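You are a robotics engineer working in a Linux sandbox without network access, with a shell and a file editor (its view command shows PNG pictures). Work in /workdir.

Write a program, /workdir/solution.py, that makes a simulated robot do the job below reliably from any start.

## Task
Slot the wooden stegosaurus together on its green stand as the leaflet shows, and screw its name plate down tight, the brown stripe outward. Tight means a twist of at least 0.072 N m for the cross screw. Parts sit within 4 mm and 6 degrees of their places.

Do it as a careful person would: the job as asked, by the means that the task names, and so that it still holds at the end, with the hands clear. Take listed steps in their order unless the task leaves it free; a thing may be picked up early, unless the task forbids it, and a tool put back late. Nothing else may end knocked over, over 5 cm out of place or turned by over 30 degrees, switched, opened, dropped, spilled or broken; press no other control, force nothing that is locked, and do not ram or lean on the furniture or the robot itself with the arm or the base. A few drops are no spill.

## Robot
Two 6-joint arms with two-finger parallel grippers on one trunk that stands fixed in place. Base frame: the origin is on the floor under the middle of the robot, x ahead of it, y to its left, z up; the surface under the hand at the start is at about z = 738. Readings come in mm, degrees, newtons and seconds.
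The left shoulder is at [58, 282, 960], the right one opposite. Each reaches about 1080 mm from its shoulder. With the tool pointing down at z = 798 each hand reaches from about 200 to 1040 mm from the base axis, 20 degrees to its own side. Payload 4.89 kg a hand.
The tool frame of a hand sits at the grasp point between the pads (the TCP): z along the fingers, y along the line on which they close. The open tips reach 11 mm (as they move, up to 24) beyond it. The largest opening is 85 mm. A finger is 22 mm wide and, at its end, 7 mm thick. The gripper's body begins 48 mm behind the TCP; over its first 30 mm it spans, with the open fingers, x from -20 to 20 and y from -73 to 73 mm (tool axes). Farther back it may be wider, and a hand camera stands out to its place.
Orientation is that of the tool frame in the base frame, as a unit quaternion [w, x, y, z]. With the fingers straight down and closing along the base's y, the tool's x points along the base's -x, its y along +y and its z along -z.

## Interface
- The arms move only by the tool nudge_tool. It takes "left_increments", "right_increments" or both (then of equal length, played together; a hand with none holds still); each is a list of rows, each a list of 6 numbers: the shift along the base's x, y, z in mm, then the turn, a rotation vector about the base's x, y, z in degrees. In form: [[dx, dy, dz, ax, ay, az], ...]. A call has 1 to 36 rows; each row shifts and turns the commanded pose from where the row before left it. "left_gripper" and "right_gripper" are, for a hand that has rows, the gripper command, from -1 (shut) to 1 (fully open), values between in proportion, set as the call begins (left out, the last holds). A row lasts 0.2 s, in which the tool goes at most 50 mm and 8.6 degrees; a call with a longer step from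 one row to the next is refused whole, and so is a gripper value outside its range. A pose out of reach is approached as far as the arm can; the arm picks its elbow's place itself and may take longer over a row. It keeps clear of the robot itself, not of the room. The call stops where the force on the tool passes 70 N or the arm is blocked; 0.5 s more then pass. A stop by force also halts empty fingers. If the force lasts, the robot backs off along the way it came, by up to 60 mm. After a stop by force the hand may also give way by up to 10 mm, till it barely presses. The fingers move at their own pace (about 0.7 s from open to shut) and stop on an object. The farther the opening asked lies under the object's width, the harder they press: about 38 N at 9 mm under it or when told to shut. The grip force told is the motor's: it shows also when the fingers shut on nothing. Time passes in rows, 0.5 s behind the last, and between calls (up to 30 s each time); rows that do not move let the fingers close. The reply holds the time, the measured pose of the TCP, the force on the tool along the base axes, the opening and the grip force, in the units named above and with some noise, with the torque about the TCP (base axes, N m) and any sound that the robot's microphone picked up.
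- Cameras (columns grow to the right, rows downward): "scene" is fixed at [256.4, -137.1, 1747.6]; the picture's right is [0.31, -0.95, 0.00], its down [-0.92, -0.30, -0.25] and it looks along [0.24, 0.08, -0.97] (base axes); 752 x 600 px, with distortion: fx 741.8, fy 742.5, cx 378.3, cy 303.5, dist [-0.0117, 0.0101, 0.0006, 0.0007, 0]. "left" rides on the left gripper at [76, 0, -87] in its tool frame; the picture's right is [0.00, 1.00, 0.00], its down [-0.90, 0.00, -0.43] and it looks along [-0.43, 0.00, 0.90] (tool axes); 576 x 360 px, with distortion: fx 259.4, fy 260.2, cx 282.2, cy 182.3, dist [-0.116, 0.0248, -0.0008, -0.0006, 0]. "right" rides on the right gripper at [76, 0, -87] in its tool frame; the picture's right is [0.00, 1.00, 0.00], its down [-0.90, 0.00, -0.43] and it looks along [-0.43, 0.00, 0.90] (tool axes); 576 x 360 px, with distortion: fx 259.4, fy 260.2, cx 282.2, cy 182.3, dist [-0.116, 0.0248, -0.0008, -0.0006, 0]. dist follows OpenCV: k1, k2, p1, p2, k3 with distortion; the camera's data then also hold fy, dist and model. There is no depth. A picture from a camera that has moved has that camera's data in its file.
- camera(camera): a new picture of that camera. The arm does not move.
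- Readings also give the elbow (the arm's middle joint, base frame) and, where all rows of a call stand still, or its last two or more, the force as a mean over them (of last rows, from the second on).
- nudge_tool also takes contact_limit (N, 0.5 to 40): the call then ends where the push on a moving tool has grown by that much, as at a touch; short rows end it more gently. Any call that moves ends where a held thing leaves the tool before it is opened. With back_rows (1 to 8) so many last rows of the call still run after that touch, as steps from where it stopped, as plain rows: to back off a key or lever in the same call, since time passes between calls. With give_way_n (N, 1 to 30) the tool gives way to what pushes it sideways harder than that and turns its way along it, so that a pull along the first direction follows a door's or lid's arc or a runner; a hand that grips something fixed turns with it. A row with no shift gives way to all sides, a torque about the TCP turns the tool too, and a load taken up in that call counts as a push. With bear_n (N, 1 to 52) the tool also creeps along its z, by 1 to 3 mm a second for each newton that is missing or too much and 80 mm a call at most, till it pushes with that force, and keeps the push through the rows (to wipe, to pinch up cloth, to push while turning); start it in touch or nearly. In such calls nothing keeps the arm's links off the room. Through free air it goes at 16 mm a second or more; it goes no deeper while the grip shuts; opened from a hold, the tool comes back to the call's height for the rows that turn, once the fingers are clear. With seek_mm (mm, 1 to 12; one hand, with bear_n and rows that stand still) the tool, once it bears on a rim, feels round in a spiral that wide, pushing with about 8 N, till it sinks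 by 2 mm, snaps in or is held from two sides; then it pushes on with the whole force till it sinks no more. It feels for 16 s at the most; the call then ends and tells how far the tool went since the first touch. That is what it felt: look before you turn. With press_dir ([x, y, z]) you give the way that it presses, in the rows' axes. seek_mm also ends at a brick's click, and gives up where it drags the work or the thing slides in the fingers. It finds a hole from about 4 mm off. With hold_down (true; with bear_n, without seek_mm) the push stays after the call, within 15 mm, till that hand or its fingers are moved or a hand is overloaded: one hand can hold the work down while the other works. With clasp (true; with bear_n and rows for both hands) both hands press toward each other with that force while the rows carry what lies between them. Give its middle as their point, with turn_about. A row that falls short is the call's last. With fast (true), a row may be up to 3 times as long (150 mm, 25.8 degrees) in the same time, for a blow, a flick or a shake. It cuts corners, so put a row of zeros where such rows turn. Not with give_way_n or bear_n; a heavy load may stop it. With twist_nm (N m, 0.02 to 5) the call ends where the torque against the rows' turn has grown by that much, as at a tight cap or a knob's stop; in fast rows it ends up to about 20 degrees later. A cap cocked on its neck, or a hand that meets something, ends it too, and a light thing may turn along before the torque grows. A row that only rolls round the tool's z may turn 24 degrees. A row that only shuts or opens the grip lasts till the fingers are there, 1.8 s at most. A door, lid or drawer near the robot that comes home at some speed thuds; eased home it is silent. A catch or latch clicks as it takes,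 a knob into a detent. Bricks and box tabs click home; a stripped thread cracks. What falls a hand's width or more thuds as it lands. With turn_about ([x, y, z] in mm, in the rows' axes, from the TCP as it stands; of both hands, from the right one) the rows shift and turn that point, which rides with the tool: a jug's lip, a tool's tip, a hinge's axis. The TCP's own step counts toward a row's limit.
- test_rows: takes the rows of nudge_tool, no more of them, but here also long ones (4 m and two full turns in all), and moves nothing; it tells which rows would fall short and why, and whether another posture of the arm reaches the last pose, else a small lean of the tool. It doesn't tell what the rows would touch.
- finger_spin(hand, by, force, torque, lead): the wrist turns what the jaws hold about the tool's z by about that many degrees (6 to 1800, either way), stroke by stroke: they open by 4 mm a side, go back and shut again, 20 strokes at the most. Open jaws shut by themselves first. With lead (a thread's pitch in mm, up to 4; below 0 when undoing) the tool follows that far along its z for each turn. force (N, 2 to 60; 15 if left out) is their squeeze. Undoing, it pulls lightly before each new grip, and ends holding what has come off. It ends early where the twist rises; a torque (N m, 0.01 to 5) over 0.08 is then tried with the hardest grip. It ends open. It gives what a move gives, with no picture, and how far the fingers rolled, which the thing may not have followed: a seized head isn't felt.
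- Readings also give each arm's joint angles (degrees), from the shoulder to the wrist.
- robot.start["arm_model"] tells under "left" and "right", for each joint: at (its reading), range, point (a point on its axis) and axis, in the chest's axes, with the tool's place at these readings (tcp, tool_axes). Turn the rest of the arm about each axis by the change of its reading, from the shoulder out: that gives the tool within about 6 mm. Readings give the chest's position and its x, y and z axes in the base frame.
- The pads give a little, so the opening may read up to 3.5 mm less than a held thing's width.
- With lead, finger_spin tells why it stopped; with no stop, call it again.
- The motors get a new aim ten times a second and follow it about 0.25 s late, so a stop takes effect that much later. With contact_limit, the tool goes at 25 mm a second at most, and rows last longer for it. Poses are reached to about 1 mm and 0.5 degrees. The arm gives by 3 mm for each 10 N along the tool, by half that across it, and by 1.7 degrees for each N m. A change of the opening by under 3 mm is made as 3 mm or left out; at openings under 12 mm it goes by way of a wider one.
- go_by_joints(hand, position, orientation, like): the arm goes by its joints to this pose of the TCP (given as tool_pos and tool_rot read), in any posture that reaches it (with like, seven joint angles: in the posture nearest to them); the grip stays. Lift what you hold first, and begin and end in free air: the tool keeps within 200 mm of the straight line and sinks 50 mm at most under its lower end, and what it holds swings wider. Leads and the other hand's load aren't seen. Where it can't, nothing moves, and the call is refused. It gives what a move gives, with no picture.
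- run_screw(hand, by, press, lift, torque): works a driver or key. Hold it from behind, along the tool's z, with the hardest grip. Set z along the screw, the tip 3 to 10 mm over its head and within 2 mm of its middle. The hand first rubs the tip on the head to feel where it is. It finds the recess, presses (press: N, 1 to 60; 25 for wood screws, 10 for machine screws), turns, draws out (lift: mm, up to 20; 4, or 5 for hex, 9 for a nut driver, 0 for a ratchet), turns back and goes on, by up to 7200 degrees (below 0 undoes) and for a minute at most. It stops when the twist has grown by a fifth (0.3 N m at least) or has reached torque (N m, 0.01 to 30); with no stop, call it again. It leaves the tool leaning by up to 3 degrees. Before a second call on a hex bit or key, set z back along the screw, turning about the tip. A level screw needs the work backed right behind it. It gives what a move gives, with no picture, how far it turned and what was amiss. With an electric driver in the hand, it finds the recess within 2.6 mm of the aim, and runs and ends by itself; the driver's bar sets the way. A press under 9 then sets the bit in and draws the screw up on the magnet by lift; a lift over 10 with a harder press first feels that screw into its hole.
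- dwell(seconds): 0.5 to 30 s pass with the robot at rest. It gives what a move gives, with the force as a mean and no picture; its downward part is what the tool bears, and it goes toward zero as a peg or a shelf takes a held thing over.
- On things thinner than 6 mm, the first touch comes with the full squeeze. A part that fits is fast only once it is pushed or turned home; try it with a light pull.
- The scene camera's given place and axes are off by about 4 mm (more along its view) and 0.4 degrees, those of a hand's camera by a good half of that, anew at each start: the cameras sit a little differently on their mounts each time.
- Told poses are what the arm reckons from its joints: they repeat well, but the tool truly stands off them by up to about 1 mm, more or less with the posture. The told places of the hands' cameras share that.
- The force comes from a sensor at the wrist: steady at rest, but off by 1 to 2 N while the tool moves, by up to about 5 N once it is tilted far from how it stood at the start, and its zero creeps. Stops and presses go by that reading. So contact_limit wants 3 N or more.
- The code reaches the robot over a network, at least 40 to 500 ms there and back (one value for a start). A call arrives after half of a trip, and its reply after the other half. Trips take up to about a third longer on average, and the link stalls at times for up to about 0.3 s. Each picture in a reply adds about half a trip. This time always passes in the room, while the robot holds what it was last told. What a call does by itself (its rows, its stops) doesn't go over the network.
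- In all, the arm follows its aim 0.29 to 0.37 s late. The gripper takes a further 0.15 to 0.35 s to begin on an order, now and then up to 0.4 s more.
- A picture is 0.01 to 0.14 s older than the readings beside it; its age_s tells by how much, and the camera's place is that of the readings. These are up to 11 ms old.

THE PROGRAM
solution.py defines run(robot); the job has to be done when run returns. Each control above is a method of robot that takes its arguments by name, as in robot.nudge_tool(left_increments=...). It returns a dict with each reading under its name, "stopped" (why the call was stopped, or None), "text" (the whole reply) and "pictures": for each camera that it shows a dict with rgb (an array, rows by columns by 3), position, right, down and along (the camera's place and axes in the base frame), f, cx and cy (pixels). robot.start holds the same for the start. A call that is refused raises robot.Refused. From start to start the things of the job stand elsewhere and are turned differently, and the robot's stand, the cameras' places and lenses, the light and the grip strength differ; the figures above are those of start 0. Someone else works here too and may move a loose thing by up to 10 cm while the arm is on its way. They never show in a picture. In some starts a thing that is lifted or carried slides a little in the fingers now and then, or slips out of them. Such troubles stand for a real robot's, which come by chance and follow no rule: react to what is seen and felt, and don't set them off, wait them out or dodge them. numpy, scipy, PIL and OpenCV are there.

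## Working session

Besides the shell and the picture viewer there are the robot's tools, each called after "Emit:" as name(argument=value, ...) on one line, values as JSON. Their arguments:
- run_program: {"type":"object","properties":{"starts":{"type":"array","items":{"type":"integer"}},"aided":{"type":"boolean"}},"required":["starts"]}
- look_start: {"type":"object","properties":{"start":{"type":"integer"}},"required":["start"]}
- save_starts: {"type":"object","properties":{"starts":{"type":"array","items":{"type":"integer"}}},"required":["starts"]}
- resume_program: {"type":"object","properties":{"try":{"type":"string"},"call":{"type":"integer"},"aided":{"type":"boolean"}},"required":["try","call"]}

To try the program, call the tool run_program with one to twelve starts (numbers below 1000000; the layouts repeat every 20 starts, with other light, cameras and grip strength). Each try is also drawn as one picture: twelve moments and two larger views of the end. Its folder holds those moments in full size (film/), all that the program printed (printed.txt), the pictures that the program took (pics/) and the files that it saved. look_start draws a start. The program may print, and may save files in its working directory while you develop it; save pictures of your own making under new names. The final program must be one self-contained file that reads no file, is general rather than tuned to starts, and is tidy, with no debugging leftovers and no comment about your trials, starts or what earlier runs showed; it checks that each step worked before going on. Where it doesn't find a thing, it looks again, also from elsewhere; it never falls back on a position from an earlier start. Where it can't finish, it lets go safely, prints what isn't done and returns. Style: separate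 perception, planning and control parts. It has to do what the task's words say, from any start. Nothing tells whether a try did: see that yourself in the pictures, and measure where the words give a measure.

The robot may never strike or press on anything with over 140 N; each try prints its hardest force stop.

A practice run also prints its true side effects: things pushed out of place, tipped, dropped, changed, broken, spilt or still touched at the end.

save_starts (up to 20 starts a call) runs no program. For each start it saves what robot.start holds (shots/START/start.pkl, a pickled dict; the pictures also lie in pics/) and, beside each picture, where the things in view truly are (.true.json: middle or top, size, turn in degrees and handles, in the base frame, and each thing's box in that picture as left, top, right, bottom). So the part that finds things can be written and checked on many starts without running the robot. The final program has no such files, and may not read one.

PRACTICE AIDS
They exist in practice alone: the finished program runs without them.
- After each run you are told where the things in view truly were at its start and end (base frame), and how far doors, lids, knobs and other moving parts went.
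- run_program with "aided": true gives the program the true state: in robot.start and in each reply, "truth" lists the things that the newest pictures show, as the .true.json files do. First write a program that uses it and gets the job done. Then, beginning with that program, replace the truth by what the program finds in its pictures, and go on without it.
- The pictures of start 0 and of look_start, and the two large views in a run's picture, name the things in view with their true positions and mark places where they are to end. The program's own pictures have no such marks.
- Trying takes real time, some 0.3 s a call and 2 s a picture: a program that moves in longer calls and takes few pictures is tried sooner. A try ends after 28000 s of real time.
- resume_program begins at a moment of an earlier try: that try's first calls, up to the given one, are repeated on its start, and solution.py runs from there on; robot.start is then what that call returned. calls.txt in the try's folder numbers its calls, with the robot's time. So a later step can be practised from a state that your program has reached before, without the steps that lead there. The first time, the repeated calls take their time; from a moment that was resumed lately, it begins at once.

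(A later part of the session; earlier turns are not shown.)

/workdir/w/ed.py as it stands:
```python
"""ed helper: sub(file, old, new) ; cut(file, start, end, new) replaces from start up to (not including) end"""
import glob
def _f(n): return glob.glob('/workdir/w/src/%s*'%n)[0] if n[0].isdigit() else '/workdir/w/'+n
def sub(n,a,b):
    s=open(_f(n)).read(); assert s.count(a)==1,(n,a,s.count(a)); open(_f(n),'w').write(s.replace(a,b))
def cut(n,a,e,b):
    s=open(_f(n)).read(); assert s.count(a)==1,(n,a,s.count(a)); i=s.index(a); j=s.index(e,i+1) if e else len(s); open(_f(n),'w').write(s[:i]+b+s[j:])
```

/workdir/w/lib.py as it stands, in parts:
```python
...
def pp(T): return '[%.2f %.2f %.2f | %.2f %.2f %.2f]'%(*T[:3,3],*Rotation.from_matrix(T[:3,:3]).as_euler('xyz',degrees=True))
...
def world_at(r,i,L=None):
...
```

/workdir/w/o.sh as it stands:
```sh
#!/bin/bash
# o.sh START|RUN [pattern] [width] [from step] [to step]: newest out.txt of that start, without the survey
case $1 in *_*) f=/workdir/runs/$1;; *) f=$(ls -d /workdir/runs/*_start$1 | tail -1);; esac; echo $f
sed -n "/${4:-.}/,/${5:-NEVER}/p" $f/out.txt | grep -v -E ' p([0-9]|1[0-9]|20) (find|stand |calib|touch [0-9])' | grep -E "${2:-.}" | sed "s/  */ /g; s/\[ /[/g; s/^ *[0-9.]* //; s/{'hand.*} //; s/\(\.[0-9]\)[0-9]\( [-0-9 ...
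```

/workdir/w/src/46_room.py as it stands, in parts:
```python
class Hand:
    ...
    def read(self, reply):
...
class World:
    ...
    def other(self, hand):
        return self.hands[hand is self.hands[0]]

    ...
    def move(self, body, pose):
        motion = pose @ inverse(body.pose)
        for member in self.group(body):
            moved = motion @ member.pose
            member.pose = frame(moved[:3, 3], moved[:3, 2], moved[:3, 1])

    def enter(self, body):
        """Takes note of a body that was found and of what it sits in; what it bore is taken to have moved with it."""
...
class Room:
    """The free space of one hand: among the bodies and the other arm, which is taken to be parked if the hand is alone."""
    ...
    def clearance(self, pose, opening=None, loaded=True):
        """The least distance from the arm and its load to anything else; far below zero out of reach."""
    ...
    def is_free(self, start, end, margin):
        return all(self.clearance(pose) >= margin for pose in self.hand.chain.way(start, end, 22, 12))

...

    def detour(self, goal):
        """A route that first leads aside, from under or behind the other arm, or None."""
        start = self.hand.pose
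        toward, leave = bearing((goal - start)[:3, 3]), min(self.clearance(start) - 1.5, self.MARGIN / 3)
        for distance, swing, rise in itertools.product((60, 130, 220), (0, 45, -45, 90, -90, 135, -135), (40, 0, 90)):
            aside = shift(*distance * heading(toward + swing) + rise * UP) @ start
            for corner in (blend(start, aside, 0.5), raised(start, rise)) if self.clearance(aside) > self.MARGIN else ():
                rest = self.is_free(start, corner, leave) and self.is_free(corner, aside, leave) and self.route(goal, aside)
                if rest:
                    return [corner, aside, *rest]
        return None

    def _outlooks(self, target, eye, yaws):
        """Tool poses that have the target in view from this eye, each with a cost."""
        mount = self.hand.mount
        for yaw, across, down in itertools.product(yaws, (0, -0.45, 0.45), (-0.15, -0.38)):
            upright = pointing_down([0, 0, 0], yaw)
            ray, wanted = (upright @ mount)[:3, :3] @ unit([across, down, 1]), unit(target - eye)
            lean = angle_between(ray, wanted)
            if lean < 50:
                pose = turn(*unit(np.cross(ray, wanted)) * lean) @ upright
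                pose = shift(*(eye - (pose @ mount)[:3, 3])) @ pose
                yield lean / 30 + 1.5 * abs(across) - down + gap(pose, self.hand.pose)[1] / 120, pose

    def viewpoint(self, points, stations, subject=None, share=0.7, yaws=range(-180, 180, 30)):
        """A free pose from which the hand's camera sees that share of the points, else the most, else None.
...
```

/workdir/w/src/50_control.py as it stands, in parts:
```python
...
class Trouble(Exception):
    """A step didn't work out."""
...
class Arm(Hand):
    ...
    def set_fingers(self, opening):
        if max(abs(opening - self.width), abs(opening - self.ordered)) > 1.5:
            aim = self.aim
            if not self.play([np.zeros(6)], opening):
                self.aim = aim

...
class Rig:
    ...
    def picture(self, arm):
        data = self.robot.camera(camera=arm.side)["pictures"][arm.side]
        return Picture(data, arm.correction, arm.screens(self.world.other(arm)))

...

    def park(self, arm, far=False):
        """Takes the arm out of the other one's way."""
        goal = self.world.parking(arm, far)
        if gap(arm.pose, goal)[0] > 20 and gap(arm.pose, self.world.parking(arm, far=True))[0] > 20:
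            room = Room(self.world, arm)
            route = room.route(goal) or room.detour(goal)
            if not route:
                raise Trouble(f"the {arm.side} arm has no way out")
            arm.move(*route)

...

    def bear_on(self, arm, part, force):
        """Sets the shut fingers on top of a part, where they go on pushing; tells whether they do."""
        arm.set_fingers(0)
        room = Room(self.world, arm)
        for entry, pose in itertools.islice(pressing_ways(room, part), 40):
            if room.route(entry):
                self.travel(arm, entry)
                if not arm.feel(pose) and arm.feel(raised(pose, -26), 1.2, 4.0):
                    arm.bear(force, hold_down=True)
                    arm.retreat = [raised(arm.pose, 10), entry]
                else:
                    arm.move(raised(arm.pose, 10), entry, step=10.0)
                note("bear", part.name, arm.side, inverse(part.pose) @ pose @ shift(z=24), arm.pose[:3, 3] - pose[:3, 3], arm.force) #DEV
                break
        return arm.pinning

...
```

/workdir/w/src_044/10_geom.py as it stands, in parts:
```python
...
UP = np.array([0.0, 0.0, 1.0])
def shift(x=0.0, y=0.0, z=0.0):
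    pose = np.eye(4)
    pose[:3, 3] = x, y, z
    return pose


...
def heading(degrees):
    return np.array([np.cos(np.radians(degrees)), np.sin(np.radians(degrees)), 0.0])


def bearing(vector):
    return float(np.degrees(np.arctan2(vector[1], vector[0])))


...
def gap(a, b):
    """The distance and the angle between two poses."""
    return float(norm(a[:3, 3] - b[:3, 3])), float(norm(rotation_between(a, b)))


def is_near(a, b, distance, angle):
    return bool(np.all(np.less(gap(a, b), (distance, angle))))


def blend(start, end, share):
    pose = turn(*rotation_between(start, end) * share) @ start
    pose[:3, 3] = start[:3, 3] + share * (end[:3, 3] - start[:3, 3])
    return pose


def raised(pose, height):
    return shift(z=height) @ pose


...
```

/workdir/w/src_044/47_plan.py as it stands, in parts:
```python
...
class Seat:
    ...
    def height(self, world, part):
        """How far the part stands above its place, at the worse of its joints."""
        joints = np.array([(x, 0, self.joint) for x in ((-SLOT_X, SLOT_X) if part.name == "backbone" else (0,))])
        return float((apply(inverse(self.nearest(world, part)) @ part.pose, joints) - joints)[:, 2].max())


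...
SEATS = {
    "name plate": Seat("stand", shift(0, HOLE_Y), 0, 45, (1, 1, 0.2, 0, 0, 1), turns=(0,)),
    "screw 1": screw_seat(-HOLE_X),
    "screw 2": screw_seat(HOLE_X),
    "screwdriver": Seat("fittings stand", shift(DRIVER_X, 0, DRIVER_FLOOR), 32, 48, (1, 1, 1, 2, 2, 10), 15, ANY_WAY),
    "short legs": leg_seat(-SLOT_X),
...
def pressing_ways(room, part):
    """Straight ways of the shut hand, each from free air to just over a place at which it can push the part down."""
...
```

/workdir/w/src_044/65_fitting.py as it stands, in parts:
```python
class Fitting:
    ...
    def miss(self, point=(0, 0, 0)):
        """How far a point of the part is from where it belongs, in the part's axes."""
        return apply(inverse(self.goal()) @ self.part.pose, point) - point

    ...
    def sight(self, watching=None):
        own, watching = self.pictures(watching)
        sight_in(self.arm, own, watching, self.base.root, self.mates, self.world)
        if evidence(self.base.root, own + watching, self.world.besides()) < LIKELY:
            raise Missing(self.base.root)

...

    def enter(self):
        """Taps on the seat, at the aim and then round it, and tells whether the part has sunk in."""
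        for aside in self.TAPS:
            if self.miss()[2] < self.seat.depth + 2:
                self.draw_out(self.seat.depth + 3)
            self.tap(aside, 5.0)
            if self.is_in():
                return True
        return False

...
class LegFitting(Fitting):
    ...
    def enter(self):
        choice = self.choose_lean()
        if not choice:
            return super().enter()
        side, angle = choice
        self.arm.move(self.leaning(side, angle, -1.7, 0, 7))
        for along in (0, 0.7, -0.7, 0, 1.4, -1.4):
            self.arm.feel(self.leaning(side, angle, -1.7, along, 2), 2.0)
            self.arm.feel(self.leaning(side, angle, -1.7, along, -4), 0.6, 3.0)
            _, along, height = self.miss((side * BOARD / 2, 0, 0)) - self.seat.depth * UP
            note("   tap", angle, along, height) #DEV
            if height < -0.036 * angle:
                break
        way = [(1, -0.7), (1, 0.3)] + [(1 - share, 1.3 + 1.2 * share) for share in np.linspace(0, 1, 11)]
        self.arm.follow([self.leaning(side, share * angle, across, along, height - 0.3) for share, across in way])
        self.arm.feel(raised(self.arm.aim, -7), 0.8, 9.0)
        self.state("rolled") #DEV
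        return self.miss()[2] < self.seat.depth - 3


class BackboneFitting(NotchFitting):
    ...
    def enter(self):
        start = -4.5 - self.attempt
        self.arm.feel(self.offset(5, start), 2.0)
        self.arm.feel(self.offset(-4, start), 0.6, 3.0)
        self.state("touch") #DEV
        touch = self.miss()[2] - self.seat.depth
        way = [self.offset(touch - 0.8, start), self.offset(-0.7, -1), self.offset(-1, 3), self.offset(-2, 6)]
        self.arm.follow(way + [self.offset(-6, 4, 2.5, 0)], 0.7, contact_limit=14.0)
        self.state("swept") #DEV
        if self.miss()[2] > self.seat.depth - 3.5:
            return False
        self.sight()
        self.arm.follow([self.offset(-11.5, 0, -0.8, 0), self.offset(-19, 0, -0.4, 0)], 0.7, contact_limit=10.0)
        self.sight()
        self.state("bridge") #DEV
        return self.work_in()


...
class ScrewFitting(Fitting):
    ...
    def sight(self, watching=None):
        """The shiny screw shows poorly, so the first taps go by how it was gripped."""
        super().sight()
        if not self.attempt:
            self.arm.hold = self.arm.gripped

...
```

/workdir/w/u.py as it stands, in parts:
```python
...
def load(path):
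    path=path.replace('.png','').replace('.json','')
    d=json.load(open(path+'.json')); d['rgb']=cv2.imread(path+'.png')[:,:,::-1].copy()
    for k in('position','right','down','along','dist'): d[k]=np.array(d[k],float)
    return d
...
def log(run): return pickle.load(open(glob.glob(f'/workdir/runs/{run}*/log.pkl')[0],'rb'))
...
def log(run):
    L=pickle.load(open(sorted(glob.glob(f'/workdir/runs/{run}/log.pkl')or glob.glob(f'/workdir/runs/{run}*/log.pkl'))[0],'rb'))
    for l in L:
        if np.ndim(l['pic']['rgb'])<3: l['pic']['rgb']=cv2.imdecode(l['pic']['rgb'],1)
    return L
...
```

```bash
cd /workdir/w; ./o.sh 76 . 200 "STEP fit tall" "STEP fit backbone"; ./o.sh 76 . 200 "STEP fit tail" "STEP check tall"; ./o.sh 73 . 200 "STEP fit tail" "STEP fit head" | grep -v -E "rub -?[2-7]"
```

```text
/workdir/runs/044_start76
c297 p74 STEP fit tall legs
c297 p74 plan tall legs left [0.0 0.0 103.2 | 180.0 0.0 -90.0] 0.00
c301 p75 hover tall legs 0.67 [660.1 294.0 742.2 | -0.0 -0.0 -152.0] [-0.7 0.5 -0.0 | -0.0 -0.0 0.2]
c301 p75 TRUTH leg frame [660 293 793] y27 t0 rel[-280. -47. 39.]
c304 p75 grasp tall legs 5.2 5.00 [0.4 -1. -0.2]
c311 p77 sighted [0.2 0.4 -1.6 | 0.1 -0.1 0.0] [0.9 0.5 0.7 0.7]
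c314 p79 sighted [-0.0 -0.4 0.0 | -0.1 -0.0 -0.0] [0.9 0.5 0.7 0.7 ]
c318 p79 tap 25 -0.0 3.60
c320 p79 tap 25 0.3 3.60
c322 p79 tap 25 0.0 3.66
c324 p79 tap 25 -0.2 3.75
c326 p79 tap 25 -0.2 4.08
c328 p79 tap 25 -0.5 3.68
c330 p79 rolled [-2.0 -1.1 10.1 | -0.1 0.1 0.1] [-0.1 -0.6 4.8]
c332 p79 hangs [0.5 -0.5 -0.3] [0.7 -1.1 -2.6]
c337 p81 sighted [-0.0 0.1 -4.7 | -0.1 -0.0 0.0] [0.8 0.6 0.6 0.4]
c340 p83 sighted [0.9 1.8 0.1 | 0.7 -0.4 0.0] [0.6 0.5 0.2 0.3]
c344 p83 tap 25 -0.7 1.39
c346 p83 tap 25 0.0 1.77
c348 p83 tap 25 -0.2 1.70
c350 p83 tap 25 0.0 1.77
c352 p83 tap 25 0.9 1.76
c354 p83 tap 25 -0.9 1.97
c356 p83 rolled [-0.8 -0.5 8.5 | 0.0 -0.6 -0.4] [0.1 0.4 6. ]
c357 p83 pressed [-0.9 -0.0 2.6 | 0.0 -0.6 -0.4] [0.2 0.2 4.7]
c358 p83 pressed [-0.6 1.3 2.4 | 1.2 0.0 -0.1] [0.5 -0.1 3.7]
c359 p83 pressed [-0.5 0.5 2.4 | 0.4 -0.8 -0.1] [1.1 0.1 3.9]
c363 p85 seated tall legs 0.80 [0.1 0.1 0.5 | -0.1 0.5 0.1]
c363 p85 TRUTH leg frame [747 -45 793] y94 t1 rel[65. 20. 39.]
c363 p85 STEP fit backbone
/workdir/runs/044_start76
c514 p127 STEP fit tail spikes
c514 p127 plan tail spikes right [0.0 0.0 47.4 | 180.0 0.0 90.0] 0.00
c517 p128 hover tail spikes 0.85 [772.8 -221.1 741.3 | 0.0 0.0 43.6] [-0.1 -0.4 -0.0 | 0.0 0.0 0.1]
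c517 p128 TRUTH ike piece [773 -221 766] y44 t0 rel[234. 38. 12.]
c520 p128 grasp tail spikes 5.2 5.00 [0.5 0.8 0.8]
c526 p130 sighted [-0.1 0.7 -1.2 | 0.5 0.0 0.0] [0.1 0.5 0.6 0.7 0.6 0.7] [-0.8 0.3 -0.1 | 0.2 -0.2 -0.1]
c529 p132 sighted [0.0 -0.4 0.5 | -0.1 0.0 -0.0] [0.1 0.5 0.6 0.7 0.6 0.6] [-0.7 0.1 -0.1 | 0.2 -0.2 -0.1]
c536 p133 bear orange rib left [5.9 -0.0 109.4 | -168.4 0.0 -90.0] [1.2 -0.9 -11.2] [0.5 -1.1 18.3]
c537 p134 swayed [-0.0 0.0 0.0 | -0.0 0.0 -0.0] [0.3 0.3 0.0 | -0.0 0.0 -0.0]
c542 p134 lined 4 [0.5 -0.3 26.6 | 0.0 -0.2 0.0] [0.3 -0.1 -0.2]
c543 p134 tap [0.9 -0.0 11.4 | 0.0 -0.1 0.0] [0.8 0.9 -2.2]
c544 p135 sighted [-0.4 1.3 -0.2 | 1.2 0.0 0.0] [0.5 0.6 0.6] [-0.5 0.2 0.1 | 0.0 -0.0 -0.1]
c545 p135 sidled 0.0 [6, -6] [-0.3 -0.3 13.5 | 1.1 0.0 -0.0] [-1.2 -0.1 -0.9]
c547 p136 sighted [0.0 -0.1 -0.0 | -0.1 -0.0 0.0] [0.5 0.6 0.6] [-0.3 0.4 0.0 | 0.0 -0.0 0.2]
c547 p136 pushed [-0.1 0.5 13.2 | 0.8 0.0 -0.2] [0.9 0.4 2. ]
c549 p136 sidled -1.5 [6, -6] [-0.3 -1.4 14.2 | 0.8 -0.2 -0.3] [-0.4 1.5 -0.7]
c551 p137 sighted [0.1 0.0 0.0 | 0.1 -0.0 -0.0] [0.6 0.6 0.6] [-0.1 0.7 0.1 | 0.4 -0.1 0.3]
c551 p137 pushed [-0.1 -0.2 13.8 | 1.2 -0.2 -0.6] [0.8 0. -0.3]
c552 p137 rub 1 [0.8 -0.7 13.5 | 1.4 -0.0 -0.6] [-1.9 -2.3 6.6]
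c553 p137 rub 2 [1.9 -0.6 13.3 | 1.2 -0.0 -0.6] [-2.3 -2.9 7.1]
c554 p137 rub 3 [2.5 -0.9 13.2 | 1.4 0.0 -0.6] [-1.8 -3.1 6.7]
c555 p137 rub 4 [3.7 -1.2 13.2 | 1.2 0.0 -0.8] [-1.5 -5.2 6.8]
c556 p137 rub 5 [4.4 -1.0 12.8 | 1.3 0.1 -0.8] [-1.1 -5.8 7.2]
c557 p137 rub 6 [4.8 -1.3 13.1 | 1.3 0.2 -0.8] [-0.6 -8. 7.4]
c558 p137 rub 7 [6.0 -1.4 13.0 | 1.3 0.3 -0.8] [-0.6 -10.2 7.7]
c559 p137 rub 6 [6.2 -1.6 13.0 | 1.3 0.2 -0.8] [-0.9 -7.2 6. ]
c560 p137 rub 5 [5.9 -1.4 12.9 | 1.1 0.0 -0.8] [-0.5 -2.9 6.9]
c561 p137 rub 4 [5.3 -1.5 12.9 | 1.1 -0.0 -0.6] [-0.7 -1.4 7. ]
c562 p137 rub 3 [4.7 -1.3 12.7 | 1.1 -0.3 -0.6] [-1.1 0.3 8.2]
c563 p137 rub 2 [3.9 -1.4 12.6 | 1.1 -0.4 -0.6] [-1. 1.9 6.3]
c564 p137 rub 1 [2.9 -1.0 9.8 | 1.1 -0.4 -0.6] [-0.4 2.6 5.4]
c565 p137 rub 0 [1.9 -0.6 8.3 | 1.1 -0.6 -0.6] [-0.7 4. 5.9]
c566 p137 eased [1.7 -0.6 5.8 | 1.1 -0.3 -0.6] [0.7 1.4 4.9]
c567 p138 sighted [0.1 0.3 -0.0 | 0.3 -0.0 -0.0] [0.5 0.6 0.6] [-1.4 1.0 -0.0 | 0.8 -0.0 0.4]
c568 p138 started [0.0 1.0 6.5 | 2.1 -0.1 -0.9] [-0.8 0.4 -1.9]
c575 p138 bear tail spikes right [-0.0 -0.5 43.2 | -179.8 1.3 90.0] [0.9 0.8 -17.9] [-1.3 0.7 12.7]
c579 p139 seated tail spikes 0.79 [0.4 -0.2 0.2 | 1.4 -0.7 0.5] backbone 0.62 [-1.3 0.5 0.2 | 0.5 -0.3 0.3]
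c579 p139 TRUTH ike piece [754 -115 833] y95 t2 rel[129. 21. 79.]; backbone [744 1 826] y-86 t0 rel[12. 19. 72.]
c579 p139 STEP fit head
c579 p139 plan head left [4.0 0.0 29.2 | 180.0 0.0 0.0] 0.00
c583 p140 hover head 0.00 [701.2 184.1 737.3 | -0.0 0.0 171.3] [-0.0 -0.0 0.0 | -0.0 0.0 0.1]
c583 p140 TRUTH saur head [717 238 750] y-179 t0 rel[-226. 9. -4.]
c583 p140 TROUBLE the head isn't where it was
c584 p140 STEP fit head
c590 p143 find head 0.72 [722.3 258.8 737.6 | 0.0 0.0 -176.6]
c590 p143 TRUTH saur head [723 258 750] y-177 t0 rel[-245. 16. -4.]
c590 p143 plan head left [4.0 0.0 29.2 | 180.0 0.0 0.0] 0.00
c593 p144 hover head 0.69 [722.4 259.0 737.5 | 0.0 0.0 -176.4] [-0.1 -0.1 -0.0 | 0.0 0.0 0.1]
c593 p144 TRUTH saur head [723 258 750] y-177 t0 rel[-245. 16. -4.]
c596 p144 grasp head 22.0 22 [0.4 -1.3 -0.2]
c603 p146 sighted [-1.1 -0.2 0.4 | 0.0 2.6 -0.1] [0.7 0.5 0.7 0.6 0.7 0.6] [-1.5 0.3 -0.0 | 0.6 -0.1 0.2]
c606 p148 sighted [0.6 0.4 -0.2 | -0.0 -0.3 0.1] [0.7 0.5 0.7 0.6 0.7 0.6] [-1.6 0.1 0.0 | 0.3 0.0 0.3]
c613 p149 bear orange rib right [-3.3 2.8 112.0 | 139.8 -0.2 -129.6] [-0.0 -1.1 -12.0] [0.7 -0.8 18.2]
c614 p150 swayed [-0.2 0.0 -0.0 | -0.0 0.0 0.0] [-0.2 0.0 -0.0 | -0.0 0.0 0.0]
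c619 p150 lined 4 [-0.2 -0.3 12.8 | -0.0 0.3 -0.5] [0.1 -0.2 -0.4]
c620 p150 tap [0.1 0.0 3.5 | 0.0 0.0 -0.4] [1.2 -3.1 1.5]
c621 p150 pressed [0.1 0.0 -2.2 | 0.0 0.0 -0.4] [1.3 -3. 3. ]
c629 p153 seated head 0.74 [0.3 -0.3 -0.9 | -0.8 -2.3 -0.1] backbone 0.70 [-0.5 0.4 0.2 | 0.8 -0.2 0.3]
c629 p153 TRUTH backbone [744 1 826] y-86 t1 rel[12. 19. 72.]; saur head [732 154 827] y-86 t4 rel[-141. 18. 73.]
c629 p153 STEP check short legs
c636 p156 inspected short legs 0.66 [-0.2 -0.2 0.1 | 0.0 1.1 0.1]
c636 p156 inspected tall legs 0.65 [-0.0 0.4 0.1 | -0.2 -0.7 -0.1]
c636 p156 inspected backbone 0.62 [-0.7 0.7 0.0 | 0.3 -0.2 0.3]
c636 p156 inspected red rib 0.65 [0.3 -1.0 0.4 | -1.1 -0.2 0.3]
c636 p156 inspected orange rib 0.57 [-1.9 0.3 1.3 | -0.1 1.8 -1.0]
c636 p156 inspected yellow rib 0.65 [0.7 0.4 0.8 | 0.0 -0.9 -0.2]
c636 p156 inspected blue rib 0.74 [-0.1 -0.9 0.0 | -1.0 0.2 -0.2]
c636 p156 inspected tail spikes 0.71 [0.0 -0.1 0.7 | 1.8 -0.6 0.8]
c636 p156 inspected head 0.74 [0.1 0.0 -1.0 | 0.5 -2.3 -0.0]
c636 p156 STEP check tall legs
/workdir/runs/044_start73
c483 p133 STEP fit tail spikes
c483 p133 plan tail spikes right [0.0 3.4 47.0 | 180.0 12.0 90.0] 0.80
c486 p134 hover tail spikes 0.78 [439.6 -412.4 735.2 | 0.0 -0.0 134.7] [-0.2 -0.0 -0.1 | 0.0 -0.0 -0.0]
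c486 p134 TRUTH ike piece [439 -412 759] y-45 t0 rel[182. 24. 12.]
c489 p134 grasp tail spikes 4.9 5.00 [-0.8 1.2 0.1]
c495 p136 sighted [0.6 0.5 1.2 | -0.2 0.1 -0.1] [0.7 0.5 0.7 0.7 0.6 0.4] [-1.3 0.2 -0.2 | -0.1 -0.2 -0.0]
c498 p138 sighted [-0.0 0.4 -0.0 | 0.8 -0.0 0.0] [0.7 0.4 0.7 0.7 0.6 0.4 ] [-1.1 0.3 -0.1 | -0.1 -0.1 -0.0]
c505 p139 bear orange rib left [-0.0 0.0 108.2 | 179.4 -0.1 29.2] [0.6 -1.2 -9.4] [-1.9 1.4 17.8]
c506 p140 swayed [0.0 0.0 0.0 | 0.0 0.0 -0.0] [0.0 0.2 0.0 | 0.0 0.0 -0.0]
c509 p140 lined 2 [0.1 -0.0 27.2 | -0.1 0.2 0.2] [-0.1 -0.1 -0.1]
c510 p140 tap [0.0 0.4 10.4 | -0.0 0.3 0.1] [0.4 -1.6 0.8]
c511 p141 sighted [-0.2 -1.4 -1.2 | -0.9 -0.1 0.0] [0.9 0.7 0.7] [-1.0 0.0 0.1 | -0.2 0.1 -0.1]
c512 p141 sidled -0.0 [6, -6] [0.2 -1.2 10.5 | -0.8 0.4 0.4] [0.8 -0.9 -0.9]
c514 p142 sighted [0.0 0.7 -0.0 | 1.1 0.0 0.0] [0.8 0.7 0.7 ] [-1.1 -0.1 0.0 | -0.2 0.0 -0.2]
c514 p142 pushed [0.2 -1.1 10.1 | 0.2 0.5 0.4] [1.3 -1. 0. ]
c516 p142 sidled 1.5 [6, -6] [-0.4 1.0 10.5 | 0.0 0.4 0.6] [0.9 -0.8 -0.8]
c518 p143 sighted [0.1 -0.2 0.2 | -0.2 0.0 -0.0] [0.8 0.7 0.7] [-0.2 -0.5 0.2 | -0.6 0.0 -0.3]
c518 p143 pushed [0.0 -0.4 8.1 | -0.6 0.6 0.5] [1.4 -1.2 -3.5]
c519 p143 started [0.0 -0.3 8.2 | -0.4 0.6 0.5] [1.2 -0.7 -3.3]
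c528 p146 seated tail spikes 0.55 [-0.1 -0.0 8.8 | -0.7 0.3 0.5] backbone 0.61 [0.0 -0.4 -0.0 | -0.7 -0.0 -0.2]
c528 p146 TRUTH ike piece [452 -361 834] y-110 t1 rel[130. 18. 87.]; backbone [492 -251 819] y-110 t1 rel[12. 18. 72.]
c535 p146 bear orange rib left [-5.8 -0.3 109.4 | -168.2 0.9 95.1] [1.4 -0.1 -14.7] [-1.5 -0.1 15.9]
c539 p146 bear tail spikes right [0.1 0.0 43.2 | 179.7 -0.0 90.0] [1.1 -0.1 -20.3] [0.5 1.9 12.2]
c548 p149 inspected backbone 0.68 [0.4 -0.5 0.6 | -0.9 -0.2 -0.2]
c548 p149 inspected tail spikes 0.71 [0.0 -0.3 0.3 | -0.7 0.4 0.0]
c548 p149 STEP fit head
```

```bash
cd /workdir/w; ./o.sh 73 . 200 "STEP fit screw 1" "STEP tighten screw 1" | grep -v -E "tap|sighted|gauge|spin"; grep -E "^c(9[3-8]|14[6-9]|150) " ../runs/044_start73/calls.log | cut -c1-240; cd ../runs; for d in 039* 040* 042* 044*; do echo $d $(sed -n '/STEP fit short legs/,/STEP fit backb/p' $d/out.txt | grep -E " (tap|rolled) " | sed -E 's/.* tap [0-9]+ [^ ]* /t/; s/.* rolled \[[^ ]* [^ ]* ([^ ]*) .*/R\1 |/' | tr '\n' ' '); done | grep R
```

```text
/workdir/runs/044_start73
c89 p30 STEP fit screw 1
c89 p30 plan screw 1 right [23.8 0.0 1.3 | 180.0 78.0 -0.0] 1.50 left [0.0 0.0 35.5 | 180.0 0.0 180.0] 0.00
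c92 p31 hover screw 1 0.95 [690.6 -271.6 733.2 | 0.0 -78.0 -168.7] [0.0 0.2 -0.0 | 1.4 -0.0 0.3]
c92 p31 TRUTH oss screw [573 90 735] y-94 t77 rel[-322. -23. -12.]; oss screw [698 -269 735] y-118 t78 rel[-23. 212. -12.]
c95 p31 low 0.20
c97 p31 grasp screw 1 0.0 4.00 [-1.2 0.7 4.5]
c97 p31 TROUBLE the screw 1 isn't where it was
c98 p31 > nudge_tool {'contact_limit': 15.0} ['stopped in row 1 (right hand): the held thing left the tool; the commanded pose is now the measured one']
c98 p31 STEP fit screw 1
c110 p37 screw [706.1 -266.6 734.8] 0.81 [697.6 -269.9 733.4 | 0.0 -78.0 -158.2]
c110 p37 TRUTH oss screw [573 90 735] y-94 t77 rel[-322. -23. -12.]; oss screw [705 -266 735] y-79 t78 rel[-28. 218. -12.]
c110 p37 plan screw 1 right [23.8 0.0 1.3 | 180.0 -78.0 180.0] 0.00 left [0.0 0.0 35.5 | 180.0 0.0 180.0] 0.00
c114 p38 hover screw 1 0.98 [697.2 -269.3 733.3 | -0.0 -77.9 -159.8] [0.0 -0.7 -0.1 | -1.5 0.0 -0.3]
c114 p38 TRUTH oss screw [573 90 735] y-94 t77 rel[-322. -23. -12.]; oss screw [705 -266 735] y-79 t78 rel[-28. 218. -12.]
c117 p38 low 0.48
c119 p38 grasp screw 1 4.1 4.00 [0.1 0.5 0.8]
c126 p40 offered [-0.3 0.6 -0.5 | -0.0 0.0 0.0] [-0.1 0.1 0.1 | 0.0 0.7 -0.3] [0.4 0.2 0.5]
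c129 p40 grasp screw 1 8.9 9.00 [-1.8 0.2 -0.1]
c147 p43 seated screw 1 0.40 [-0.1 0.0 -2.5 | -0.4 -1.3 0.0] name plate 0.46 [-0.5 0.1 0.0 | 0.0 0.0 0.1]
c147 p43 TRUTH ame plate [449 -207 749] y-110 t0 rel[-0. -43. 2.]; oss screw [573 90 735] y-94 t77 rel[-322. -28. -12.]; oss screw [461 -171 750] y157 t0 rel[-38. -44. 3.]
c147 p43 STEP fit screw 2
c147 p43 plan screw 2 left [23.8 0.0 1.3 | 180.0 -78.0 180.0] 0.00 right [0.0 0.0 35.5 | 180.0 0.0 180.0] 0.00
c150 p44 hover screw 2 0.00 [506.7 80.8 733.2 | 0.0 -78.0 -1.2] [-0.0 0.2 0.1 | 0.0 0.0 0.0]
c150 p44 TRUTH oss screw [573 90 735] y-94 t77 rel[-322. -28. -12.]; oss screw [461 -171 750] y157 t0 rel[-38. -44. 3.]
c150 p44 TROUBLE the screw 2 isn't where it was
c152 p44 STEP fit screw 2
c165 p50 screw [394.5 -21.9 734.8] 0.34 [391.1 -25.8 733.1 | -0.0 -78.0 -118.1]
c165 p50 TRUTH oss screw [573 90 735] y-94 t77 rel[-322. -28. -12.]; oss screw [461 -171 750] y157 t0 rel[-38. -44. 3.]
c172 p53 screw [573.0 92.0 734.8] 0.51 [581.0 89.4 733.2 | 0.0 -78.0 7.1]
c172 p53 TRUTH oss screw [573 90 735] y-94 t77 rel[-322. -28. -12.]; oss screw [461 -171 750] y157 t0 rel[-38. -44. 3.]
c172 p53 plan screw 2 right [23.8 0.0 1.3 | 180.0 -78.0 180.0] 0.00 left [0.0 0.0 35.5 | 180.0 0.0 180.0] 0.00
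c176 p54 hover screw 2 0.67 [581.8 89.4 733.2 | -0.0 -78.0 7.3] [0.1 -0.1 -0.7 | 0.1 0.0 0.0]
c176 p54 TRUTH oss screw [573 90 735] y-94 t77 rel[-322. -28. -12.]; oss screw [461 -171 750] y157 t0 rel[-38. -44. 3.]
c179 p54 low 0.13
c181 p54 grasp screw 2 4.1 4.00 [0.5 0.8 0.2]
c188 p56 offered [0.3 0.6 -1.9 | 0.0 0.0 0.0] [0.4 0.3 -0.7 | -0.0 0.3 -0.6] [0.4 0.2 0.5]
c191 p56 grasp screw 2 8.9 9.00 [-1.2 0.9 -0.1]
c215 p59 seated screw 2 0.39 [-0.1 0.0 -2.5 | -0.3 -1.3 0.0] name plate 0.52 [0.7 -0.2 0.0 | 0.0 0.0 -0.1]
c215 p59 TRUTH ame plate [449 -208 749] y-110 t0 rel[0. -43. 2.]; oss screw [437 -244 750] y52 t0 rel[38. -43. 3.]; oss screw [462 -172 750] y158 t0 rel[-38. -43. 3.]
c215 p59 STEP tighten screw 1
c93 nudge_tool right {'right_increments': [-0.2, -0.5, -11.3, -0.1, -0.0, 1.5, 4], 'contact_limit': 4.0} [687.0, -271.8, 784.6] [0.5, 0.6, 0.5] [-0.06, 0.09, 0.03] 16.7 None None
c94 nudge_tool right {'right_increments': [-0.0, 0.0, -26.0, 0.0, -0.0, 0.0, 10], 'contact_limit': 4.0} [687.4, -271.8, 758.5] [0.2, 0.5, 0.5] [-0.05, 0.02, -0.02] 16.7 None None
c95 nudge_tool right {'right_increments': [-0.1, 0.0, -6.0, 0.0, -0.0, 0.0, 7], 'contact_limit': 3.0} [687.2, -271.8, 756.4] [0.5, 0.5, 0.8] [-0.05, 0.07, 0.01] 16.7 stopped in row 5 (right hand): the force on the tool changed by as much as
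c96 nudge_tool right {'right_increments': [-0.1, 0.0, 0.4, 0.0, -0.0, 0.0, 1]} [687.2, -271.8, 756.4] [0.7, 0.7, 0.2] [-0.07, 0.11, 0.01] 16.7 None None
c97 nudge_tool right {'right_increments': [0.0, 0.0, 0.0, 0.0, 0.0, 0.0, 1], 'right_gripper': -1.0} [687.0, -271.7, 759.0] [-1.2, 0.7, 4.5] [-0.09, 0.0, 0.0] 0.0 None None
c98 nudge_tool right {'right_increments': [0.0, 0.1, 32.5, 0.0, -0.3, 0.0, 10], 'contact_limit': 15.0} [687.2, -271.6, 759.3] [-0.1, 0.5, 1.2] [-0.08, 0.03, 0.0] 0.0 stopped in row 1 (right hand): the held thing left the tool; the commanded
c146 nudge_tool left {'left_increments': [0.1, 0.0, 40.0, 0.0, 0.0, 0.0, 6]} [461.8, -171.9, 820.8] [-0.3, 0.3, -0.3] [-0.06, -0.06, -0.02] 28.1 None None
c148 nudge_tool left {'left_increments': [0.0, 0.0, 0.0, 0.0, 0.0, 0.0, 1], 'left_gripper': -0.6} [461.8, -171.9, 820.6] [-0.1, 0.2, -0.6] [-0.04, -0.03, -0.02] 16.7 None None
c149 nudge_tool left {'left_increments': [48.7, 251.8, -24.0, 0.5, -0.4, 62.2, 13]} [510.3, 80.0, 796.1] [0.0, -0.1, 0.3] [-0.01, -0.01, 0.0] 16.7 None None
039_start60 t-1.49 R3.97 | t-1.42 R5.64 |
039_start63 t-2.09 R4.80 | t-0.98 R3.91 |
039_start64 t-1.36 R4.69 | t-1.37 R4.00 |
040_start61 t-1.31 R3.97 | t-1.11 R4.49 |
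040_start65 t-1.38 R5.04 | t-1.31 R5.84 |
040_start68 t-1.65 R3.95 | t-2.36 R2.83 |
040_start69 t-2.21 R3.92 | t-2.25 R3.38 |
042_start70 t-1.23 R5.57 | t0.01 t-0.41 t-0.00 t-0.20 t0.09 t0.99 R13.04 | t-1.83 R4.41 |
042_start71 t-1.53 R4.79 | t0.05 t-0.19 t-0.17 t-0.19 t-0.13 t0.95 R12.74 | t-0.94 R5.35 |
042_start72 t-2.54 R3.89 | t-1.04 R5.52 |
042_start82 t-0.78 t-0.79 t-1.18 R4.72 | t-1.37 R3.50 |
044_start109 t-1.53 R5.21 | t-2.00 R4.44 |
044_start73 t-1.91 R4.10 | t-1.87 R3.95 |
044_start74 t-2.44 R3.79 | t-0.51 t0.06 t-0.29 t-0.21 t1.40 t0.17 R6.04 |
044_start75 t-1.12 R5.16 | t-1.44 R3.90 |
044_start76 t-0.85 t-1.21 R4.21 | t3.60 t3.60 t3.66 t3.75 t4.08 t3.68 R10.18 | t1.39 t1.77 t1.70 t1.77 t1.76 t1.97 R8.54 |
```

```bash
cd /workdir/w; cat > t47.py <<'EOF'
import re,glob,numpy as np
for d in sorted(glob.glob('/workdir/runs/03[2-9]_*')+glob.glob('/workdir/runs/04*')):
    try: O=open(d+'/out.txt').read();C={int(l.split()[0][1:]):l for l in open(d+'/calls.log')}
    except Exception: continue
    for m in re.finditer(r' c(\d+) p\d+ grasp screw \d ([\d.]+) 4.00',O):
        n=int(m[1]);o=[]
        hv=re.findall(r'hover screw \d [\d.]+ \[([^|]*)\| \S+ \S+ (\S+)\]',O[:m.start()])[-1];tip=np.array(hv[0].split(),float);yaw=np.radians(float(hv[1]))
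        for k in (n-2,n-1,n):
            v=[np.array(x.split(','),float) for x in re.findall(r'\[([^\]]*)\]',C[k].split('}')[1])[:2]]
            o.append('%.1f/%.1fN'%(v[0][2]-tip[2]+2-24.4,v[1][2]))
        e=v[0]-tip;w0=re.findall(r'\] ([\d.]+) ',C[n-1])[-1]
        print(d[-11:],C[n].split()[2][0],*o,'along %.1f across %.1f'%(e[0]*np.cos(yaw)+e[1]*np.sin(yaw),-e[0]*np.sin(yaw)+e[1]*np.cos(yaw)),w0,m[2],'LOST' if 'left the tool' in C[n+1] else '')
EOF
python t47.py
```

```text
032_start44 r 0.6/0.2N 0.6/0.0N 0.6/0.4N along 3.4 across -0.1 16.8 4.00 
032_start44 r 0.7/1.0N 0.7/0.4N 1.6/0.2N along 3.5 across -0.9 16.8 4.00 
032_start45 l 0.5/0.5N 1.5/0.1N 1.6/0.4N along 3.5 across -0.2 17.1 4.00 
032_start45 l 0.6/0.3N 0.5/0.1N 0.5/0.0N along 3.5 across 0.1 16.7 4.00 
032_start50 l 0.7/-0.2N 0.7/-0.3N 0.8/0.4N along 3.4 across -0.0 17.2 4.00 
032_start50 r 0.5/1.0N 0.7/0.6N 0.7/0.8N along 3.6 across 0.2 16.8 4.00 
/032_start6 r 0.6/0.1N 0.6/0.4N 1.0/0.5N along 4.1 across -0.5 17.3 4.00 
/032_start6 r 0.4/0.0N 1.5/-0.1N 1.5/-0.2N along 3.5 across -0.1 16.7 4.00 
035_start44 r 0.6/0.5N 1.4/-0.4N 1.6/0.1N along 3.7 across -0.5 16.8 4.00 
035_start44 r 0.8/0.8N 1.7/0.2N 1.6/0.3N along 3.2 across 0.7 16.8 3.60 
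035_start45 l 1.1/1.3N 1.9/0.3N 1.8/0.6N along 3.6 across 0.3 16.7 3.70 
035_start45 l 1.1/1.1N 2.1/0.1N 2.1/-0.4N along 3.5 across -0.3 16.7 4.00 
035_start50 l 0.7/1.1N 1.8/0.0N 2.0/2.7N along 3.5 across 0.2 17.2 4.00 
035_start50 r 0.4/0.9N 1.5/0.2N 1.6/0.5N along 3.4 across 0.1 16.8 3.60 
039_start60 r 0.5/1.5N 0.5/1.2N 0.6/1.2N along 3.6 across 0.5 16.9 3.90 
039_start60 r 0.7/0.8N 1.3/0.5N 1.2/0.4N along 3.1 across 1.0 16.9 3.90 
039_start60 l 0.3/-0.9N 1.6/-0.5N 1.6/-0.3N along 3.1 across 0.4 17.2 3.90 
039_start61 r 0.6/1.3N 0.6/1.0N 0.8/0.8N along 3.4 across 0.6 16.8 4.10 
039_start61 r 0.4/1.4N 1.6/1.1N 1.6/0.8N along 3.6 across 0.4 16.8 4.10 
039_start62 r 0.8/0.3N 1.8/-0.2N 1.9/0.1N along 3.6 across -0.8 17.3 4.10 
039_start62 l 0.6/-0.1N 0.6/-0.2N 0.6/-0.3N along 4.0 across -0.3 16.7 4.10 
039_start63 r 0.7/0.5N 0.9/-0.2N 0.9/-0.2N along 3.8 across 0.5 17.3 4.10 
039_start63 r 0.8/0.1N 2.1/0.0N 1.9/0.1N along 4.4 across -0.7 16.7 4.10 
039_start64 r 0.5/1.6N 0.6/1.6N 0.6/1.0N along 3.8 across -0.4 16.8 3.60 
039_start64 r 0.6/0.9N 0.6/0.3N 0.6/0.6N along 4.2 across -0.1 16.8 3.60 
040_start61 r 0.3/1.0N 1.4/0.7N 1.6/0.7N along 3.8 across -0.1 17.6 4.10 
040_start61 r 0.2/1.1N 1.2/0.8N 1.2/1.0N along 3.8 across -0.6 16.8 3.60 
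040_start62 r 0.9/1.0N 1.6/0.3N 1.6/0.3N along 3.3 across 0.3 16.3 4.10 
040_start62 l 0.8/0.9N 1.8/0.1N 1.5/-0.1N along 3.7 across -0.3 16.7 4.10 
040_start62 l 0.7/0.1N 0.7/0.0N 0.7/0.1N along 3.8 across 0.3 16.7 4.10 
040_start65 l 0.7/0.7N 0.8/0.3N 1.7/0.5N along 3.7 across 0.2 17.2 3.90 
040_start65 l 0.9/-0.4N 2.0/-0.3N 1.9/-0.8N along 3.3 across 0.6 16.8 3.90 
040_start67 l 0.2/-0.3N 1.4/0.0N 4.3/4.8N along 3.9 across -0.1 16.8 0.00 LOST
040_start67 l 0.3/0.3N 1.4/0.2N 1.6/0.7N along 3.7 across -1.1 16.8 4.10 
040_start67 r 0.7/1.0N 1.6/0.4N 1.3/0.3N along 3.9 across 0.0 16.4 4.10 
040_start68 l 1.4/-0.1N 1.4/-0.3N 1.4/0.1N along 3.6 across -0.1 17.3 4.00 
040_start68 l 1.4/0.4N 1.4/0.5N 2.3/2.0N along 3.3 across 0.7 16.7 4.00 
040_start69 l 1.3/1.2N 1.2/1.1N 1.2/0.8N along 3.3 across -0.7 16.8 4.00 
040_start69 l 1.2/1.5N 2.0/0.2N 2.1/0.5N along 3.9 across -0.9 16.8 3.60 
042_start70 l 0.2/1.7N 0.2/1.0N 0.2/0.9N along 3.5 across 0.4 17.5 3.80 
042_start70 r 0.6/1.0N 0.7/0.8N 0.7/0.4N along 3.5 across -0.3 16.4 3.80 
042_start71 r 0.4/0.4N 0.4/0.2N 0.7/-0.1N along 4.0 across -1.1 17.1 4.20 
042_start71 l 0.4/1.4N 0.4/1.5N 0.5/1.5N along 4.0 across -0.4 17.1 3.40 
042_start72 r 0.8/2.1N 0.8/1.3N 0.8/1.4N along 3.6 across -0.4 16.8 4.10 
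042_start72 r 0.6/0.3N 0.6/0.5N 0.7/0.7N along 3.8 across 0.2 16.8 4.10 
042_start82 r 0.5/0.3N 0.6/0.6N 0.6/-0.2N along 3.7 across -0.8 17.2 3.90 LOST
042_start82 l 0.4/-0.4N 0.4/-0.8N 0.4/-0.7N along 3.7 across -0.6 16.4 3.90 LOST
042_start82 r 0.7/0.7N 0.6/0.2N 0.6/0.1N along 3.8 across 0.1 16.8 3.90 
042_start82 l 0.5/-1.1N 0.5/-1.3N 0.4/-1.1N along 4.1 across -1.0 16.8 3.90 
042_start87 r 0.8/0.2N 0.8/0.1N 1.6/2.5N along 3.3 across 0.6 16.6 4.10 
042_start87 r 0.6/0.4N 0.6/0.1N 0.8/0.7N along 4.3 across 0.8 16.6 4.10 
042_start87 l 0.3/-0.1N 0.4/-0.4N 0.3/-0.4N along 4.3 across -0.2 16.6 0.00 
042_start87 r -0.1/0.4N 0.4/-0.3N 0.3/-0.2N along 3.1 across 0.9 16.6 0.00 
042_start87 l 0.2/-0.4N 0.2/-0.6N 0.4/-0.9N along 3.7 across 0.7 16.6 0.00 
44_start107 r 0.6/-0.4N 0.6/-0.6N 0.7/-0.1N along 3.9 across -0.0 16.3 4.00 
44_start107 r 0.7/0.2N 0.7/-0.1N 0.7/0.0N along 3.2 across -0.8 16.8 4.00 
44_start109 l 1.4/1.6N 1.4/1.2N 1.8/2.0N along 4.4 across -0.1 16.7 4.00 
44_start109 l 1.7/1.9N 1.7/1.2N 1.7/1.2N along 3.7 across 0.0 16.7 3.70 
044_start73 r 0.8/0.8N 0.8/0.2N 3.4/4.5N along 3.6 across -0.7 16.7 0.00 LOST
044_start73 r 0.5/0.6N 0.8/-0.1N 0.8/0.8N along 3.2 across 0.5 16.7 4.10 
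044_start73 r 0.9/0.5N 0.9/0.3N 0.9/0.2N along 3.7 across 0.7 16.7 4.10 
044_start74 l 1.0/0.9N 0.8/0.6N 0.6/0.5N along 3.9 across -0.5 16.7 4.00 
044_start74 r 0.6/1.2N 0.7/0.8N 0.8/0.7N along 3.6 across 0.3 16.4 4.00 
044_start75 r 0.4/0.5N 0.5/0.0N 0.5/0.2N along 4.2 across -0.6 17.6 3.60 
044_start75 r 0.5/1.0N 0.4/0.0N 0.5/0.2N along 3.7 across -0.2 16.8 3.90 
044_start76 l 0.9/0.9N 1.0/0.7N 1.0/0.5N along 3.9 across -0.7 16.8 4.10 
044_start76 l 1.0/0.8N 0.9/0.0N 2.2/2.7N along 4.3 across -0.9 16.8 3.50 
```

```bash
cd /workdir/w; cat > e1.py <<'EOF'
from ed import *
cut('46','    def detour(self, goal):','    def _outlooks(self','''    def way_out(self):
        """For a hand that is hemmed in by the other arm, the corners of a way aside, to where it isn't; else none."""
        start, parking = self.hand.pose, self.world.parking(self.hand)
        if self.route(parking):
            return []
        toward, leave = bearing((parking - start)[:3, 3]), min(self.clearance(start) - 1.5, self.MARGIN / 3)
        for distance, swing, rise in itertools.product((60, 130, 220), (0, 45, -45, 90, -90, 135, -135), (40, 0, 90)):
            aside = shift(*distance * heading(toward + swing) + rise * UP) @ start
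            for corner in (blend(start, aside, 0.5), raised(start, rise)) if self.clearance(aside) > self.MARGIN else ():
                if self.is_free(start, corner, leave) and self.is_free(corner, aside, leave) and self.route(parking, aside):
                    return [corner, aside]
        return []

''')
cut('50','    def park(self, arm, far=False):','    def bear_on(','''    def step_out(self, arm):
        """Takes a hand from under or behind the other arm, and tells whether it was there."""
        way = Room(self.world, arm).way_out()
        if way:
            arm.move(*way)
        return bool(way)

    def park(self, arm, far=False):
        """Takes the arm out of the other one's way."""
        goal = self.world.parking(arm, far)
        while gap(arm.pose, goal)[0] > 20 and gap(arm.pose, self.world.parking(arm, far=True))[0] > 20:
            route = Room(self.world, arm).route(goal)
            if route:
                arm.move(*route)
            elif not self.step_out(arm):
                raise Trouble(f"the {arm.side} arm has no way out")

    def travel(self, arm, goal, **options):
        """Takes the arm to a pose by a free way; the other arm makes room if it has to."""
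        route = Room(self.world, arm).route(goal)
        if not route and self.step_out(arm):
            route = Room(self.world, arm).route(goal)
        for far in (False, True):
            if not route:
                self.park(self.world.other(arm), far)
                route = Room(self.world, arm).route(goal)
        if not route:
            raise Trouble(f"the {arm.side} arm has no free way")
        arm.move(*route, **options)

    def look(self, arm, points, stations, **options):
        """A list with a picture of the points from one of the stations; empty where none can be had."""
        goal = Room(self.world, arm).viewpoint(np.atleast_2d(points), stations, **options)
        if goal is None and self.step_out(arm):
            goal = Room(self.world, arm).viewpoint(np.atleast_2d(points), stations, **options)
        if goal is None:
            return []
        with contextlib.suppress(Trouble):
            self.travel(arm, goal)
        return [self.picture(arm)] if is_near(arm.pose, goal, 60, 15) else []

''')
sub('50','''        arm.set_fingers(0)
        room = Room(self.world, arm)
''','''        arm.set_fingers(0)
        self.step_out(arm)
        room = Room(self.world, arm)
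''')
sub('65','''            if height < -0.036 * angle:
                break
''','''            if height > 2.5:
                return False
            if height < -0.036 * angle:
                break
''')
sub('65','''        if self.miss()[2] > self.seat.depth - 3.5:
            return False
        self.sight()''','''        if self.miss()[2] > self.seat.depth - 2:
            return False
        self.sight()''')
sub('65','''    def enter(self):
        start = -4.5 - self.attempt
''','''    def enter(self):
        if any(SEATS[legs.name].height(self.world, legs) > 2.5 for legs in self.mates):
            raise Trouble("the legs have come up in their slots")
        start = -4.5 - self.attempt
''')
EOF
python e1.py; cat > t46.py <<'EOF'
from lib import *
import time
for r,i in (('044_start76',78),):
    L=log(r);w=world_at(r,i,L);h=w.hands[1];h.opening=0.;a=w.hands[0];a.bound=raised(a.pose,-17);a.pose=raised(a.pose,-7);a.load.pose=a.pose@a.hold;R=Room(w,h)
    print(pp(h.pose),R.clearance(h.pose),[pp(x) for x in R.way_out()])
    W=list(itertools.islice(pressing_ways(R,w.bodies['stand']),40));print(len(W),[R.route(e) is not None for e,p in W])
EOF
python t46.py; grep -E "^c(33[0-9]) " ../runs/044_start76/calls.log | cut -c1-200
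```

```text
[752.00 -122.80 902.90 | 177.10 44.74 -90.23] -7.643481233087073 ['[731.91 -145.08 922.90 | 177.10 44.74 -90.23]', '[711.83 -167.37 942.90 | 177.10 44.74 -90.23]']
40 [False, False, False, False, False, False, False, False, False, False, False, False, False, False, False, False, False, False, False, False, False, False, False, False, False, False, False, False, False, False, False, False, False, False, False, False, False, False, False, False]
c330 nudge_tool left {'left_increments': [0.0, 0.0, -7.0, 0.0, 0.0, 0.0, 10], 'contact_limit': 9.0} [743.5, -45.1, 857.6] [0.4, -1.1, 4.5] [0.1, 0.09, 0.04] 4.9 None None
c331 nudge_tool left {'left_increments': [-0.2, -0.7, 8.5, 0.1, 0.1, 0.1, 6]} [743.3, -45.0, 863.5] [0.3, -0.6, -2.8] [0.12, 0.09, 0.01] 4.9 None None
c332 dwell right {'seconds': 0.8} [752.1, -122.8, 902.9] [0.9, -1.7, 0.6] [0.12, 0.07, 0.06] 85.3 None None
c333 nudge_tool left {'left_increments': [0.1, -0.0, -6.6, 0.0, 0.0, 0.0, 5], 'contact_limit': 6.0} [743.5, -45.4, 858.1] [0.6, -1.6, -0.2] [0.19, 0.13, 0.02] 4.9 None None
c334 nudge_tool right {'right_increments': [0.0, 0.0, 0.0, 0.0, 0.0, 0.0, 1], 'right_gripper': -1.0} [752.0, -122.9, 902.9] [1.0, -1.7, 0.6] [0.11, 0.09, 0.08] 0.0 None None
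c335 nudge_tool left {'left_increments': [0.0, 0.1, 6.7, 0.0, 0.0, 0.0, 5]} [743.4, -45.2, 864.1] [0.5, -0.6, -2.5] [0.16, 0.12, 0.01] 4.9 None None
c338 nudge_tool left {'left_increments': [-0.3, 0.6, 7.9, -0.4, -0.5, 0.1, 5], 'contact_limit': 4.0} [742.8, -45.1, 872.3] [0.3, -0.9, -3.6] [-0.03, 0.02, 0.03] 5.2 None None
```

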